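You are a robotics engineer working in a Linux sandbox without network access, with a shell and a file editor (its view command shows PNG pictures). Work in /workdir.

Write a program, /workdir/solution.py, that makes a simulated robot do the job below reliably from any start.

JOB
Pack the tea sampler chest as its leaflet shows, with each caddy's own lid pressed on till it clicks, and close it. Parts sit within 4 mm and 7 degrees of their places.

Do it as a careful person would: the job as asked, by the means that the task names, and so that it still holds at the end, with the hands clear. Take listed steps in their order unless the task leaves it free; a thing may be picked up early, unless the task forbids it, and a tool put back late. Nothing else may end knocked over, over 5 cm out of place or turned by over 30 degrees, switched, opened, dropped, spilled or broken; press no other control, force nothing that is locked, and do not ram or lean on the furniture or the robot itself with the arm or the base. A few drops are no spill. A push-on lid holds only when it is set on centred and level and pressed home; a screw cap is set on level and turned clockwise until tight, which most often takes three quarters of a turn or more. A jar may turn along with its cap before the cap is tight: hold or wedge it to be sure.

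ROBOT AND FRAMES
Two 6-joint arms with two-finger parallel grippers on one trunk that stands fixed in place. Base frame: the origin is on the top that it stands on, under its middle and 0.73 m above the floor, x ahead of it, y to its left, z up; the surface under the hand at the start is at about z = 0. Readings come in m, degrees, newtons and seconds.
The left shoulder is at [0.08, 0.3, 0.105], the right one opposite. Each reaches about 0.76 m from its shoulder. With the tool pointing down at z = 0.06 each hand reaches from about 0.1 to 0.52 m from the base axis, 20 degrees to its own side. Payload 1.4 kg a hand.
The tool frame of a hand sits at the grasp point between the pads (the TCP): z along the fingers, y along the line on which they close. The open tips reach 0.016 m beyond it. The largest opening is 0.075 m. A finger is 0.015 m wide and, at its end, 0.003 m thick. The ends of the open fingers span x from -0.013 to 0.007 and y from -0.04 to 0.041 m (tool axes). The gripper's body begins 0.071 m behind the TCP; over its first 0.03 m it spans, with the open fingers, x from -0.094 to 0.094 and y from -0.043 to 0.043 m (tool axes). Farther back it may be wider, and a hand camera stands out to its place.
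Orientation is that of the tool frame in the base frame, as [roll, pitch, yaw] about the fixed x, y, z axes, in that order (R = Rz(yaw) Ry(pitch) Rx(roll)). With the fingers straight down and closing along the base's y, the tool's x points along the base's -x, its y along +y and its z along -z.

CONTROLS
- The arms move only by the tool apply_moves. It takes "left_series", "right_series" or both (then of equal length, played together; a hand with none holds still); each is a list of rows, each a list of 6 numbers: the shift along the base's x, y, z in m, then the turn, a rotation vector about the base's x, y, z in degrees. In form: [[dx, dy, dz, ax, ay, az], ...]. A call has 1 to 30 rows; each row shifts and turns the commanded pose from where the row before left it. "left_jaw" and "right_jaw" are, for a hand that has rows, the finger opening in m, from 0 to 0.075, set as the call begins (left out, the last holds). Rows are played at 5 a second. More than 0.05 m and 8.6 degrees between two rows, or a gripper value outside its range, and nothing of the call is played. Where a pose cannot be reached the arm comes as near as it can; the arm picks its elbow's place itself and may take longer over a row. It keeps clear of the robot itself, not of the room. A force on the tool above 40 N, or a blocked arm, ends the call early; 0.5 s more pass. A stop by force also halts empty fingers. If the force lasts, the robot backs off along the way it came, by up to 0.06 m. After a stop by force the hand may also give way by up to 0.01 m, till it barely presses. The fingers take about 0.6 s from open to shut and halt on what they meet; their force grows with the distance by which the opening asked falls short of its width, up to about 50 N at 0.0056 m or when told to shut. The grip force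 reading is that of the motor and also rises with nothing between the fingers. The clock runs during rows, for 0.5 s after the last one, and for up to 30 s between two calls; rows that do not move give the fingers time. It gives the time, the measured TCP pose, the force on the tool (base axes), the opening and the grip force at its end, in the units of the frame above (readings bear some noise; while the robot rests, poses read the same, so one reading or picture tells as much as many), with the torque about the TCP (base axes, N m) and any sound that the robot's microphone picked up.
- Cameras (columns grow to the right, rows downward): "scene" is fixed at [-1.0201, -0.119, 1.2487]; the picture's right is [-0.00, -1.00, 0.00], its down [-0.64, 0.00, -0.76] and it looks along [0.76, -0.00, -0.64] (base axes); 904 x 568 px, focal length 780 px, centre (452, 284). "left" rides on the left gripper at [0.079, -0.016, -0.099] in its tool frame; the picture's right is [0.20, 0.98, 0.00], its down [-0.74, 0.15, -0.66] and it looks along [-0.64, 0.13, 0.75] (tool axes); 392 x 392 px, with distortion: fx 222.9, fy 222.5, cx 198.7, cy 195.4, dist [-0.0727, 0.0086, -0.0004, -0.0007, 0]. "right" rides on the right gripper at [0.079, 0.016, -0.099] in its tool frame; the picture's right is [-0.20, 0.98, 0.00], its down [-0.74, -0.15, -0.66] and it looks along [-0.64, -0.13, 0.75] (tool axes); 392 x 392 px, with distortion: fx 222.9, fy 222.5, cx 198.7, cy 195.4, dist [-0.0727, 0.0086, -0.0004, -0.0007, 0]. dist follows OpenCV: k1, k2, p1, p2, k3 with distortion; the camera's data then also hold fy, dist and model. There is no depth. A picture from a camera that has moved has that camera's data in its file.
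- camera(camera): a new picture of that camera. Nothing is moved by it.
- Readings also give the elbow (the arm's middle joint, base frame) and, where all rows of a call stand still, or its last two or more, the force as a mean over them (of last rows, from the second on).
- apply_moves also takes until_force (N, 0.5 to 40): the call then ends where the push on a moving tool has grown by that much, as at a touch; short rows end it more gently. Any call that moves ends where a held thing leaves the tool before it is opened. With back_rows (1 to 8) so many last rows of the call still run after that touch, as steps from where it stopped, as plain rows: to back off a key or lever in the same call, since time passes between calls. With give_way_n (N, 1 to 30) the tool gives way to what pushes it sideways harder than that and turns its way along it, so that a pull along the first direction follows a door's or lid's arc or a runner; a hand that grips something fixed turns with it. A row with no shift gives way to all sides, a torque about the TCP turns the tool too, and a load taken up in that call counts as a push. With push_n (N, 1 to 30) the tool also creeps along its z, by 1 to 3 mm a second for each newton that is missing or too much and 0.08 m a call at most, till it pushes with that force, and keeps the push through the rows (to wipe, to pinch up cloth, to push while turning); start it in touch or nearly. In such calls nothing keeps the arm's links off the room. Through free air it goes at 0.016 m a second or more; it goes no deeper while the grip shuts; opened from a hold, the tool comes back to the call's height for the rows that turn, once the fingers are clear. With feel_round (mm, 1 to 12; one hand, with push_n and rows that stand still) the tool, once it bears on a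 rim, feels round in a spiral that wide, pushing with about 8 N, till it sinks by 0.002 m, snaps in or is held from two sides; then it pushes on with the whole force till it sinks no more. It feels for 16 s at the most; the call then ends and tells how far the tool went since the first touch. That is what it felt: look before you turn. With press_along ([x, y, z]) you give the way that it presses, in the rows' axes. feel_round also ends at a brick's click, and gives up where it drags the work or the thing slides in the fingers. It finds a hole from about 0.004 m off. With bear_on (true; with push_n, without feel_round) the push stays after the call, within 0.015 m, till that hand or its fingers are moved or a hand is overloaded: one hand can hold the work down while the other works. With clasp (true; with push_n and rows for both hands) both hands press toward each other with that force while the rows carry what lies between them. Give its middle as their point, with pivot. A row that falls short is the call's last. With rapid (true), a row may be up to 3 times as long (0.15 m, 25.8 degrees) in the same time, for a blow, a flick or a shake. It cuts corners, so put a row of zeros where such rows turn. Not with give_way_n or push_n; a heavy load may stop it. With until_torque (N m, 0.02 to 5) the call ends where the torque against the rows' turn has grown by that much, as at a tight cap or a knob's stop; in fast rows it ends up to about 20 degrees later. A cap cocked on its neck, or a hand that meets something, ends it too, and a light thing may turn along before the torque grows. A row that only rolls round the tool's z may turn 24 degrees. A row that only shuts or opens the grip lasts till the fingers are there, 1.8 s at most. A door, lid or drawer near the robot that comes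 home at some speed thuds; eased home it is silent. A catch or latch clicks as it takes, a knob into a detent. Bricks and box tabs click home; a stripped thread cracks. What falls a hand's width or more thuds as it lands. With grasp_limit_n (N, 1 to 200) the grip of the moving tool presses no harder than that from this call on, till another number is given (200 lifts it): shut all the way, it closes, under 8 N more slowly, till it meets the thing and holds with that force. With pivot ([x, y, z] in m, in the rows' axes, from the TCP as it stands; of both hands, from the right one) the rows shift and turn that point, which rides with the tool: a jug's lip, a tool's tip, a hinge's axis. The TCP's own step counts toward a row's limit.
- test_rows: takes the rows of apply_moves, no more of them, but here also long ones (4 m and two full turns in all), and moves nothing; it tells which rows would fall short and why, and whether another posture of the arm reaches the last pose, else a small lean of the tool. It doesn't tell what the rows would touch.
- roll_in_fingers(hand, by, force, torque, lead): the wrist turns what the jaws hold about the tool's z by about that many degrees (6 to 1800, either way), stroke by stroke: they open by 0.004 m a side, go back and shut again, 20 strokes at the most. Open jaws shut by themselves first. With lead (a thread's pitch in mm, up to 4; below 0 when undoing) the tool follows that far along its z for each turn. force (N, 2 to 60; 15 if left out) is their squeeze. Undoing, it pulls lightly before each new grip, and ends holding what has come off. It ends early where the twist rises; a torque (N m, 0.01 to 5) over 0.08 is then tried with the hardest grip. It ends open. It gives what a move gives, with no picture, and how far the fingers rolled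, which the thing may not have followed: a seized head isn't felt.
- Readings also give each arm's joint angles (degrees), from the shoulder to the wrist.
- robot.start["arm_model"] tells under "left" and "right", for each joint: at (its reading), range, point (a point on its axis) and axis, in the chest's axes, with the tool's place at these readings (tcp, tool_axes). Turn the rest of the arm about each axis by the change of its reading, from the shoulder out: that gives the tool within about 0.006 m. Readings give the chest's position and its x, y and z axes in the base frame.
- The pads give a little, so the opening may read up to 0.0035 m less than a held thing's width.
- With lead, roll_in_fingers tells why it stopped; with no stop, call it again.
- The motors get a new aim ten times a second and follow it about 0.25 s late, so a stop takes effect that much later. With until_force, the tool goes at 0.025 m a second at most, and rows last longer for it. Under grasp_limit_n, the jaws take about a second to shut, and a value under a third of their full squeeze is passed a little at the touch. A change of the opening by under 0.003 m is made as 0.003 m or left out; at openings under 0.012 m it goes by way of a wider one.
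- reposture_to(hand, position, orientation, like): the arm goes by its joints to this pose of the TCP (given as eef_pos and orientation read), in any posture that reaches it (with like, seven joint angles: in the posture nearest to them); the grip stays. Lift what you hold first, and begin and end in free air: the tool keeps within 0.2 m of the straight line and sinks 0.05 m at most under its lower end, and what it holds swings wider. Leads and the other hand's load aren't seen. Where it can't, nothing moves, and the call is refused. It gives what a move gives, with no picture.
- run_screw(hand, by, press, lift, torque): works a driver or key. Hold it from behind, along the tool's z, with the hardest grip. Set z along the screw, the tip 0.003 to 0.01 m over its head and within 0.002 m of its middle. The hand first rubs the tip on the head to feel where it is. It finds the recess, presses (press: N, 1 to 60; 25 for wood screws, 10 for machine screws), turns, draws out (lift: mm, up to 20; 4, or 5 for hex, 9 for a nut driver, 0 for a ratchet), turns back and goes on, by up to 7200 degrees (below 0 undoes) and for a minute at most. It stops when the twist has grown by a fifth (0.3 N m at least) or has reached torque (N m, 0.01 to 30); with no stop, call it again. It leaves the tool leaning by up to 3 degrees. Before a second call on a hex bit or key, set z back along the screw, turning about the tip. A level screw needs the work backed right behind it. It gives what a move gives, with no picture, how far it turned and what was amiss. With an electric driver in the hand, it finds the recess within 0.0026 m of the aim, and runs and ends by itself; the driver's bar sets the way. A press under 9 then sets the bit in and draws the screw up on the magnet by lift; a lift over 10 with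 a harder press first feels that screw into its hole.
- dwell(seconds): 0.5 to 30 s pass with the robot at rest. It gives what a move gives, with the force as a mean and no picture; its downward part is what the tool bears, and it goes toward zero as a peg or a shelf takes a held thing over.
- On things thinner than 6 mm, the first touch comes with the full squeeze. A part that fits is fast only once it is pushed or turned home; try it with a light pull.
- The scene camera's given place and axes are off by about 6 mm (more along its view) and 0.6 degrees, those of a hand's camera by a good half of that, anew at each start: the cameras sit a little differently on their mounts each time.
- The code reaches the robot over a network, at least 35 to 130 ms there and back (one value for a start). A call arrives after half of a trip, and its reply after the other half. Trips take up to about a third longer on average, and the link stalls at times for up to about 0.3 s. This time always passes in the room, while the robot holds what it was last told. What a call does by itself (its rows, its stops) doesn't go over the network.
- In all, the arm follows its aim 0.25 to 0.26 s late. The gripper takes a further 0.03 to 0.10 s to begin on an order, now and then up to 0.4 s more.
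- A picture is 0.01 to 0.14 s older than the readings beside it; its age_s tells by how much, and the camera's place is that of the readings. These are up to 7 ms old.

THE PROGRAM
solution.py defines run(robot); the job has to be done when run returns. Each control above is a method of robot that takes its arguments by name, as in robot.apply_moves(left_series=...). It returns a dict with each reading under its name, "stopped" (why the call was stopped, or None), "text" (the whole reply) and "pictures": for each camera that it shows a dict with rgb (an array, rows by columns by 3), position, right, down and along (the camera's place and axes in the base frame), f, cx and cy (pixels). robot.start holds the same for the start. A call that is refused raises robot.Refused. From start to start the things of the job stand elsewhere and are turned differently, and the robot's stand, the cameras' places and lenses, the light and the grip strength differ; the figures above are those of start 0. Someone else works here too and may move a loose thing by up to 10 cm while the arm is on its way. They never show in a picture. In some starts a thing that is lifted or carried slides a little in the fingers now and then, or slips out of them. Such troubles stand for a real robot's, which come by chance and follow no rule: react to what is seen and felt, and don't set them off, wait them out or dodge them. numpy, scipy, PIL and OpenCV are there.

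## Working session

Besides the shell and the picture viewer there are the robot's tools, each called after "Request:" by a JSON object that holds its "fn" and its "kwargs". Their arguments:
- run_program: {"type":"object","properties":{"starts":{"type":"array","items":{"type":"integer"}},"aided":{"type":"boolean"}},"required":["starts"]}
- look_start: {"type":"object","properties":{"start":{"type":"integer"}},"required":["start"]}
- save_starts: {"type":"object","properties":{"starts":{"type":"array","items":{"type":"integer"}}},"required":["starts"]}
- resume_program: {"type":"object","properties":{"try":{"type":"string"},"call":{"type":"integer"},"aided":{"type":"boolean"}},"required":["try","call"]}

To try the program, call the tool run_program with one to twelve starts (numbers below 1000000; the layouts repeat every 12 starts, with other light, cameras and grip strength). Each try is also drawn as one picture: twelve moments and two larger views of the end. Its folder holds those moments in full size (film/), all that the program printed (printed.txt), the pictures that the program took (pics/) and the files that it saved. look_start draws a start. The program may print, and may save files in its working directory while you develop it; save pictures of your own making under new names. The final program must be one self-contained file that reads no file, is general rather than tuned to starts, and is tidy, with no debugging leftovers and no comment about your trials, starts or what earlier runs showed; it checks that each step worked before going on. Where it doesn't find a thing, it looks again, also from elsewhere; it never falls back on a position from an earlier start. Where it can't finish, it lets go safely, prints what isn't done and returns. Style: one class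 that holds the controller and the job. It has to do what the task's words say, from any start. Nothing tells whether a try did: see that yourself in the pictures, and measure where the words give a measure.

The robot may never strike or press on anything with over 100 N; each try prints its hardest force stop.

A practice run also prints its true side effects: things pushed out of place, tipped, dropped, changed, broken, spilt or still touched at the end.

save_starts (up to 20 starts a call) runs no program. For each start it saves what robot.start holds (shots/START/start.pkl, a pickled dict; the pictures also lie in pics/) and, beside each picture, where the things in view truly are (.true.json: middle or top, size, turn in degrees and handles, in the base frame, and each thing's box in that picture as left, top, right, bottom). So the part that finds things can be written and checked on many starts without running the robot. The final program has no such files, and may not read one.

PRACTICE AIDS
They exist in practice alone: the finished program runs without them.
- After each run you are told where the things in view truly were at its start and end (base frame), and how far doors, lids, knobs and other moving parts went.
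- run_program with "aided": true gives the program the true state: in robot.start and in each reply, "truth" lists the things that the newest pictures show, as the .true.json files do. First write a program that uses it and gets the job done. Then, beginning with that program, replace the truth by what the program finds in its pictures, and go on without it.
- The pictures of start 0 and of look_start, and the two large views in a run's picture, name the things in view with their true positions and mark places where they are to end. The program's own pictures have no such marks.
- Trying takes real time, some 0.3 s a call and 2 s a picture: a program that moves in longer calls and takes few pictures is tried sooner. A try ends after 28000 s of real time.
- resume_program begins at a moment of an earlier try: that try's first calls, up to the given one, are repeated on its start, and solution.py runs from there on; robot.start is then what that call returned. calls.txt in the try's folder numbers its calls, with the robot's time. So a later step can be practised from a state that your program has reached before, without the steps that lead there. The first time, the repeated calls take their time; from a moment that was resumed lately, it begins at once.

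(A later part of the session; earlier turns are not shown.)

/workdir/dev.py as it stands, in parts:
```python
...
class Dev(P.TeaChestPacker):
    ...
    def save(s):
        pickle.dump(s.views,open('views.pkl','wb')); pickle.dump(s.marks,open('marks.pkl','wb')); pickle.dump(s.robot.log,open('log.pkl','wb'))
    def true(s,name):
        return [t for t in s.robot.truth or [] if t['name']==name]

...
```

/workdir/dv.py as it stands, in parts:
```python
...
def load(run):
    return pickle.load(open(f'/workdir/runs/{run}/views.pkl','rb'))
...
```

```bash
cd /workdir && cat > ends045.txt <<'EOF'
114 chest .373 -.214 .02 -59|long .373 -.213 .023 121|short .386 -.235 .023 -149|short .36 -.191 .023 -149|red .368 -.157 .034 -59|yellow .394 -.199 .034 -59|green .421 -.242 .034 -59|black .377 -.271 .034 -149|cover .373 -.214 .063 -59|Lred .368 -.157 .059 0|Lyellow .394 -.199 .059 0|Lgreen .421 -.242 .059 0|Lblue .324 -.182 .059 0|Lpurple .351 -.225 .059 0|Lblack .377 -.271 .059 0
115 chest .324 -.148 .02 -45|long .323 -.148 .023 135|short .306 -.129 .023 -135|red .305 -.095 .034 -45|yellow .342 -.129 .034 -135|green .377 -.168 .034 135|blue .269 -.13 .034 45|purple .304 -.165 .034 -45|black .342 -.202 .034 -46|cover .323 -.148 .063 -45|Lred .305 -.095 .059 0|Lyellow .342 -.129 .059 0|Lgreen .377 -.168 .059 0|Lblue .269 -.13 .059 0|Lpurple .304 -.165 .059 0|Lblack .342 -.202 .059 0
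116 chest .366 -.207 .02 -72|long .366 -.207 .023 -72|short .358 -.182 .023 -162|short .374 -.231 .023 17|red .375 -.151 .034 -162|yellow .39 -.199 .034 18|green .406 -.248 .034 -73|blue .326 -.165 .034 -163|purple .341 -.214 .034 17|black .356 -.264 .034 -73|cover .366 -.207 .063 -72|Lred .375 -.151 .059 0|Lyellow .39 -.199 .059 0|Lgreen .406 -.248 .059 0|Lblue .326 -.165 .059 0|Lpurple .341 -.214 .059 0
117 chest .368 -.215 .02 -58|long .368 -.215 .023 122|short .355 -.194 .023 -148|short .381 -.237 .023 -149|red .361 -.159 .034 -58|yellow .388 -.202 .034 -58|green .415 -.245 .034 -149|blue .319 -.185 .034 -149|purple .347 -.227 .034 -58|black .372 -.272 .034 -59|cover .367 -.215 .063 -58|Lred .361 -.159 .059 0|Lyellow .388 -.202 .059 0|Lgreen .415 -.245 .059 0|Lblue .319 -.185 .059 0|Lpurple .347 -.227 .059 0
118 chest .331 -.207 .02 -38|long .33 -.207 .023 142|short .351 -.222 .023 -128|short .31 -.191 .023 -128|red .305 -.156 .034 -38|yellow .345 -.187 .034 -128|green .386 -.219 .034 -128|blue .275 -.195 .034 -38|purple .314 -.226 .034 -128|black .356 -.259 .034 -38|cover .33 -.207 .063 -38|Lred .305 -.156 .059 0|Lyellow .345 -.187 .059 0|Lgreen .386 -.219 .059 0|Lblue .275 -.195 .059 0|Lpurple .314 -.226 .059 0
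119 chest .358 -.127 .02 -35|long .357 -.128 .023 145|red .329 -.078 .034 55|yellow .373 -.107 .034 -35|green .413 -.137 .034 146|blue .3 -.119 .034 -126|purple .343 -.149 .034 -125|black .384 -.178 .034 -125|cover .357 -.127 .063 -35|Lred .329 -.078 .059 0|Lyellow .373 -.107 .059 0|Lgreen .413 -.137 .059 0|Lblue .3 -.119 .059 0|Lpurple .343 -.149 .059 0|Lblack .384 -.178 .059 0
120 chest .366 -.059 .02 -41|long .366 -.059 .023 139|red .345 -.006 .034 -41|yellow .381 -.04 .034 -41|green .42 -.074 .034 -42|blue .311 -.046 .034 138|purple .349 -.079 .034 -41|black .388 -.113 .034 -41|cover .366 -.06 .063 -41|Lred .345 -.006 .059 0|Lyellow .381 -.04 .059 0|Lgreen .42 -.074 .059 0|Lblue .311 -.046 .059 0|Lpurple .349 -.079 .059 0|Lblack .388 -.113 .059 0
121 chest .332 -.221 .02 -34|short .311 -.206 .023 56|red .304 -.171 .034 -124|yellow .346 -.2 .034 -33|green .387 -.229 .034 146|blue .274 -.213 .034 -34|purple .316 -.24 .034 56|black .36 -.272 .034 -125|cover .332 -.221 .063 -34|Lred .304 -.171 .059 0|Lyellow .346 -.2 .059 0|Lgreen .387 -.229 .059 0|Lblue .274 -.213 .059 0|Lpurple .316 -.24 .059 0|Lblack .36 -.272 .059 0
122 chest .34 -.192 .02 -53|long .339 -.192 .023 127|short .324 -.171 .023 -143|short .355 -.212 .023 -143|red .328 -.135 .034 -143|yellow .358 -.177 .034 -53|green .389 -.218 .034 -144|blue .287 -.166 .034 -53|purple .319 -.208 .034 37|black .35 -.25 .034 -53|cover .339 -.191 .063 -53|Lred .328 -.135 .059 0|Lyellow .358 -.177 .059 0|Lgreen .389 -.218 .059 0|Lpurple .319 -.208 .059 0|Lblack .35 -.25 .059 0
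123 chest .31 -.276 .02 -35|long .31 -.276 .023 145|short .331 -.29 .023 -125|short .289 -.261 .023 -125|red .281 -.225 .034 -125|yellow .325 -.257 .034 -35|green .364 -.284 .034 -35|blue .253 -.268 .034 -35|purple .294 -.295 .034 145|black .336 -.326 .034 -125|cover .309 -.276 .063 -35|Lred .281 -.225 .059 0|Lyellow .325 -.257 .059 0|Lgreen .364 -.284 .059 0|Lblue .253 -.268 .059 0|Lpurple .294 -.295 .059 0
124 chest .355 -.158 .02 -57|long .355 -.158 .023 -57|short .341 -.137 .023 33|short .369 -.18 .023 33|red .348 -.101 .034 -147|yellow .375 -.145 .034 -147|green .402 -.187 .034 -57|blue .306 -.128 .034 33|black .361 -.215 .034 35|cover .354 -.158 .063 123|Lred .348 -.101 .059 0|Lyellow .375 -.145 .059 0|Lgreen .402 -.187 .059 0|Lblue .306 -.128 .059 0|Lpurple .332 -.172 .059 0|Lblack .361 -.215 .059 0
125 chest .34 -.238 .02 -54|long .34 -.238 .023 126|short .325 -.218 .023 -144|short .355 -.259 .023 -144|red .329 -.183 .034 -145|yellow .36 -.222 .034 36|green .389 -.265 .034 -55|blue .289 -.212 .034 -144|purple .318 -.253 .034 -55|black .349 -.295 .034 -55|cover .34 -.238 .063 -54|Lred .329 -.183 .059 0|Lyellow .36 -.222 .059 0|Lgreen .389 -.265 .059 0|Lblue .289 -.212 .059 0|Lpurple .318 -.253 .059 0
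EOF
cat > measure.py <<'EOF'
import sys, numpy as np
C={'red':(-51,25.5),'yellow':(0,25.5),'green':(51,25.5),'blue':(-51,-25.5),'purple':(0,-25.5),'black':(51,-25.5)}
for line in open(sys.argv[1]):
    n,rest=line.split(' ',1); it=[(p.split()[0],np.array(p.split()[1:],float)) for p in rest.split('|')]
    c=it[0][1]; a=np.radians(c[3]); R=np.array([[np.cos(a),np.sin(a)],[-np.sin(a),np.cos(a)]])
    worst=(0,''); wa=0; names=[k for k,_ in it]
    for k,v in it[1:]:
        p=R@(v[:2]-c[:2])*1000; d=v[3]-c[3]
        if k in('long','cover'): g=(0,0); e=(d+90)%180-90; z=23 if k=='long' else 63
        elif k=='short': g=(np.sign(p[0])*25.5,0); e=d%180-90; z=23
        elif k[0]=='L': g=C[k[1:]]; e=0; z=59
        else: g=C[k]; e=(d+45)%90-45; z=34
        worst=max(worst,(round(float(np.linalg.norm([*(p-g),v[2]*1000-z])),1),k)); wa=max(wa,abs(e))
    miss=[k for k in ['long',*C,*['L'+k for k in C]] if k not in names]+['short']*(2-names.count('short'))
    print(n,'worst mm',worst,'worst deg',wa,'not listed:',miss)
EOF
python measure.py ends045.txt
python - <<'EOF'
from PIL import Image, ImageDraw
S=[114,116,117,118,120,121,122,123,125]
out=Image.new('RGB',(1280,1000))
for i,s in enumerate(S):
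    im=Image.open(f'/workdir/runs/045_start{s}/film.png').convert('RGB')
    x,y=(i%2)*640,(i//2)*200
    out.paste(im.crop((0,0,320,200)),(x,y)); out.paste(im.crop((960,400,1280,600)),(x+320,y))
    ImageDraw.Draw(out).text((x+280,y+4),str(s),fill='white')
out.save('/workdir/v/firstlast045.png')
EOF
```

```text
114 worst mm (2.6, 'green') worst deg 0 not listed: ['blue', 'purple']
115 worst mm (2.3, 'green') worst deg 1.0 not listed: ['short']
116 worst mm (1.6, 'black') worst deg 1.0 not listed: ['Lblack']
117 worst mm (1.8, 'red') worst deg 1.0 not listed: ['Lblack']
118 worst mm (1.7, 'yellow') worst deg 0 not listed: ['Lblack']
119 worst mm (2.2, 'red') worst deg 1.0 not listed: ['short', 'short']
120 worst mm (1.7, 'yellow') worst deg 1.0 not listed: ['short', 'short']
121 worst mm (2.8, 'purple') worst deg 1.0 not listed: ['long', 'short']
122 worst mm (2.4, 'yellow') worst deg 1.0 not listed: ['Lblue']
123 worst mm (2.4, 'green') worst deg 0 not listed: ['Lblack']
124 worst mm (2.2, 'green') worst deg 2.0 not listed: ['purple']
125 worst mm (2.1, 'red') worst deg 1.0 not listed: ['Lblack']
```

View /workdir/v/firstlast045.png

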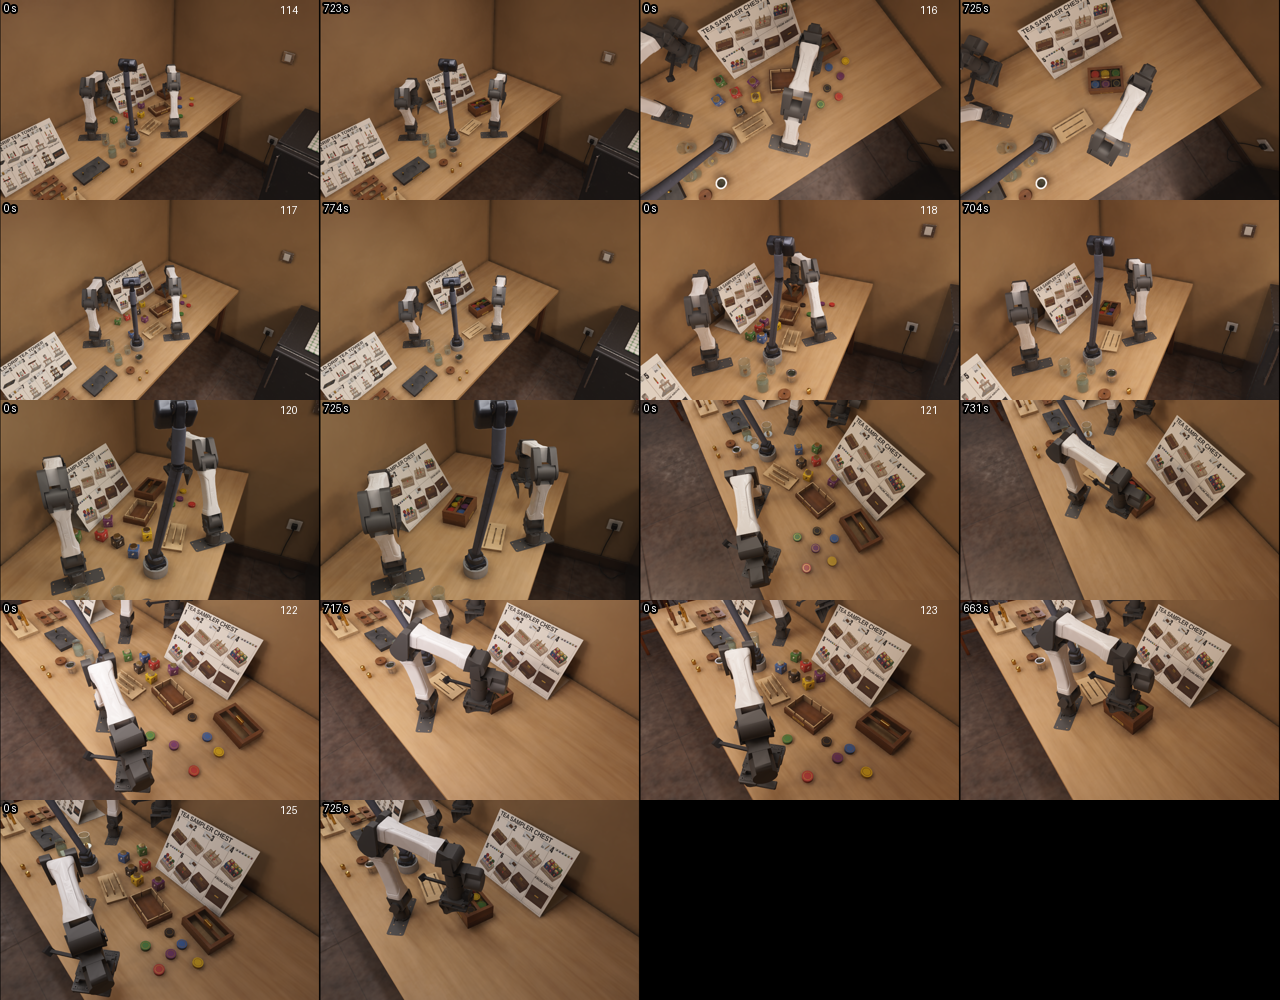

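```bash
cd /workdir && grep -n "click" solution.py; sed -n "$(grep -n 'def press_on' solution.py | cut -d: -f1),+42p" solution.py; ls shots | tr '\n' ' '; ls shots/0/pics; python - <<'EOF'
import json
t=json.load(open('/workdir/shots/0/pics/000_scene.true.json'))
L=t if isinstance(t,list) else t.get('things',t)
for x in L: print(json.dumps(x)[:260])
EOF
```

```text
1632:        """Presses harder and harder till a lid clicks, and eases off.  Tells whether it did."""
1647:        clicked = self.press(arm, pose, (12, 18))
1649:        if not clicked:
1653:            clicked = self.press(arm, pose, (12, 18, 25, 33))
1655:        return clicked
    def press_on(self, arm, caddy, seat):
        """Sets the held lid on its caddy and presses it home: in the grip, or else with the fingertips."""
        self.line_up(arm, caddy, seat, 0, 0, 13)
        self.heard, lid = '', arm.held
        aim = self.seek(arm, caddy, seat, 12, -1, 12, 0.8)
        if aim is None:
            return False
        pose = self.frame(caddy) @ aim @ inv(self.in_hand(arm))
        clicked = self.press(arm, pose, (12, 18))
        self.release(arm, caddy, seat)
        if not clicked:
            pose[:3, 3] = self.carry(self.frame(caddy) @ aim, [0, 0, lid.shape.size[2]]) - 0.016 * pose[:3, 2]
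            self.set_jaw(arm, 0.0, 20)
            self.move(arm, pose, 0.004, touching=True)
            clicked = self.press(arm, pose, (12, 18, 25, 33))
            self.move(arm, self.raised(pose, 0.03))
        return clicked

    def close_over(self, arm, chest, seat):
        """Slides the held chest lid over the caddies and the liner."""
        self.line_up(arm, chest, seat, 0, 0, 38)
        self.guide(arm, chest, seat, (10, 0, 0, 15), touching=False)
        aim = self.seek(arm, chest, seat, 15, 1, 22, 1.5)
        return aim is not None and self.guide(arm, chest, aim, (6, 0, 0, -5))[2] < 2.5 and self.leave(arm, chest, seat)

    def release(self, arm, holder, seat):
        """Leaves the held thing in its seat, and takes the fingers up, out of the way."""
        thing, arm.held = arm.held, None
        seated = self.nearest_turn(thing, seat, inv(self.frame(holder)) @ self.frame(thing))
        self.attach(thing, holder, seated, RELEASED)
        thing.fallen = seat[2, 2] < 0.99
        self.move(arm, self.tool(arm), touching=True)
        self.set_jaw(arm, arm.grasp.width + KINDS[thing.kind].slack)
        self.move(arm, self.raised(self.tool(arm), KINDS[thing.kind].hover), 0.008)

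    def leave(self, arm, holder, seat):
        """Lets go of the held thing, and looks whether it sits in its place."""
        thing = arm.held
        self.release(arm, holder, seat)
        view = self.take_picture(arm)
        self.track(view, self.chest)
        if not self.track(view, thing, 0.3):
            self.locate(thing, arm)
0 1 10 11 2 3 4 5 6 7 8 9 000_left.json
000_left.png
000_left.true.json
000_right.json
000_right.png
000_right.true.json
000_scene.json
000_scene.png
000_scene.true.json
{"name": "sampler chest", "centre": [0.371, -0.062, 0.02], "size": [0.17, 0.119, 0.04], "yaw": -41.0, "tilt": 0, "foot_top_z": [0.0, 0.04], "box": [379, 266, 464, 334]}
{"name": "long divider", "centre": [0.165, -0.124, 0.022], "size": [0.156, 0.004, 0.034], "yaw": -34.0, "tilt": 0, "foot_top_z": [0.005, 0.039], "box": [427, 333, 469, 386]}
{"name": "short divider", "centre": [0.129, -0.179, 0.022], "size": [0.104, 0.004, 0.034], "yaw": -34.0, "tilt": 0, "foot_top_z": [0.005, 0.039], "box": [460, 352, 488, 391]}
{"name": "short divider", "centre": [0.147, -0.152, 0.022], "size": [0.104, 0.004, 0.034], "yaw": -34.0, "tilt": 0, "foot_top_z": [0.005, 0.039], "box": [447, 346, 475, 385]}
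{"name": "small red caddy", "centre": [0.266, 0.162, 0.028], "size": [0.044, 0.044, 0.055], "yaw": -49.0, "tilt": 0, "foot_top_z": [0.0, 0.055], "box": [308, 312, 336, 344]}
{"name": "small yellow caddy", "centre": [0.19, -0.031, 0.028], "size": [0.044, 0.044, 0.055], "yaw": -11.0, "tilt": 0, "foot_top_z": [0.0, 0.055], "box": [394, 336, 418, 366]}
{"name": "small green caddy", "centre": [0.294, 0.274, 0.028], "size": [0.044, 0.044, 0.055], "yaw": -24.0, "tilt": 0, "foot_top_z": [0.0, 0.055], "box": [260, 304, 289, 334]}
{"name": "small blue caddy", "centre": [0.111, 0.056, 0.028], "size": [0.044, 0.044, 0.055], "yaw": -30.0, "tilt": 0, "foot_top_z": [0.0, 0.055], "box": [349, 361, 375, 395]}
{"name": "small purple caddy", "centre": [0.352, 0.111, 0.028], "size": [0.044, 0.044, 0.055], "yaw": -18.0, "tilt": 0, "foot_top_z": [0.0, 0.055], "box": [335, 287, 359, 317]}
{"name": "small black caddy", "centre": [0.198, 0.104, 0.028], "size": [0.044, 0.044, 0.055], "yaw": -68.0, "tilt": 0, "foot_top_z": [0.0, 0.055], "box": [332, 333, 358, 365]}
{"name": "glazed chest lid", "centre": [0.554, -0.183, 0.033], "size": [0.17, 0.119, 0.066], "yaw": -46.0, "tilt": 0, "foot_top_z": [0.0, 0.066], "box": [431, 219, 511, 281]}
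{"name": "red caddy lid", "centre": [0.345, -0.343, 0.007], "size": [0.04, 0.04, 0.014], "yaw": -75.0, "tilt": 0, "foot_top_z": [0.0, 0.014]}
{"name": "yellow caddy lid", "centre": [0.483, -0.359, 0.007], "size": [0.04, 0.04, 0.014], "yaw": -24.0, "tilt": 0, "foot_top_z": [0.0, 0.014]}
{"name": "green caddy lid", "centre": [0.387, -0.244, 0.007], "size": [0.04, 0.04, 0.014], "yaw": -30.0, "tilt": 0, "foot_top_z": [0.0, 0.014], "box": [490, 290, 507, 305]}
{"name": "blue caddy lid", "centre": [0.495, -0.269, 0.007], "size": [0.04, 0.04, 0.014], "yaw": -34.0, "tilt": 0, "foot_top_z": [0.0, 0.014], "box": [498, 262, 514, 276]}
{"name": "purple caddy lid", "centre": [0.42, -0.307, 0.007], "size": [0.04, 0.04, 0.014], "yaw": -62.0, "tilt": 0, "foot_top_z": [0.0, 0.014], "box": [515, 281, 525, 296]}
```

```bash
cd /workdir && sed -n 1631,1639p solution.py; python - <<'EOF'
# rectify the leaflet of each layout from its scene picture, using the program's own leaflet pose where possible
import json, numpy as np, cv2
from PIL import Image, ImageDraw
out=Image.new('RGB',(1400,900))
for s in range(12):
    im=Image.open(f'shots/{s}/pics/000_scene.png').convert('RGB')
    c=json.load(open(f'shots/{s}/pics/000_scene.json'))
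    if s==0: print(c)
    t=json.load(open(f'shots/{s}/pics/000_scene.true.json')); L=t if isinstance(t,list) else t['things']
    P=np.array([0.60,-0.02,0.15]); 
    d=P-np.array(c['position']); z=d@np.array(c['along']); f=c['f']
    u=c['cx']+f*(d@np.array(c['right']))/z; v=c['cy']+f*(d@np.array(c['down']))/z; r=f*0.24/z
    out.paste(im.crop((int(u-r*1.17),int(v-r),int(u+r*1.17),int(v+r))).resize((350,300),Image.LANCZOS),((s%4)*350,(s//4)*300))
    ImageDraw.Draw(out).text(((s%4)*350+4,(s//4)*300+4),str(s),fill='white')
out.save('v/leaflets.png')
EOF
```

```text
    def press(self, arm, pose, forces):
        """Presses harder and harder till a lid clicks, and eases off.  Tells whether it did."""
        for force in forces:
            if 'snap' not in self.heard:
                self.push(arm, pose, force)
        self.move(arm, self.raised(pose, -MM), touching=True)
        return 'snap' in self.heard

    def press_on(self, arm, caddy, seat):
{'position': [-1.0201, -0.119, 1.2487], 'right': [-0.004, -1.0, 0.0], 'down': [-0.6449, 0.0026, -0.7642], 'along': [0.7642, -0.003, -0.6449], 'f': 780.3, 'cx': 452.0, 'cy': 284.0, 'age_s': 0.108}
```

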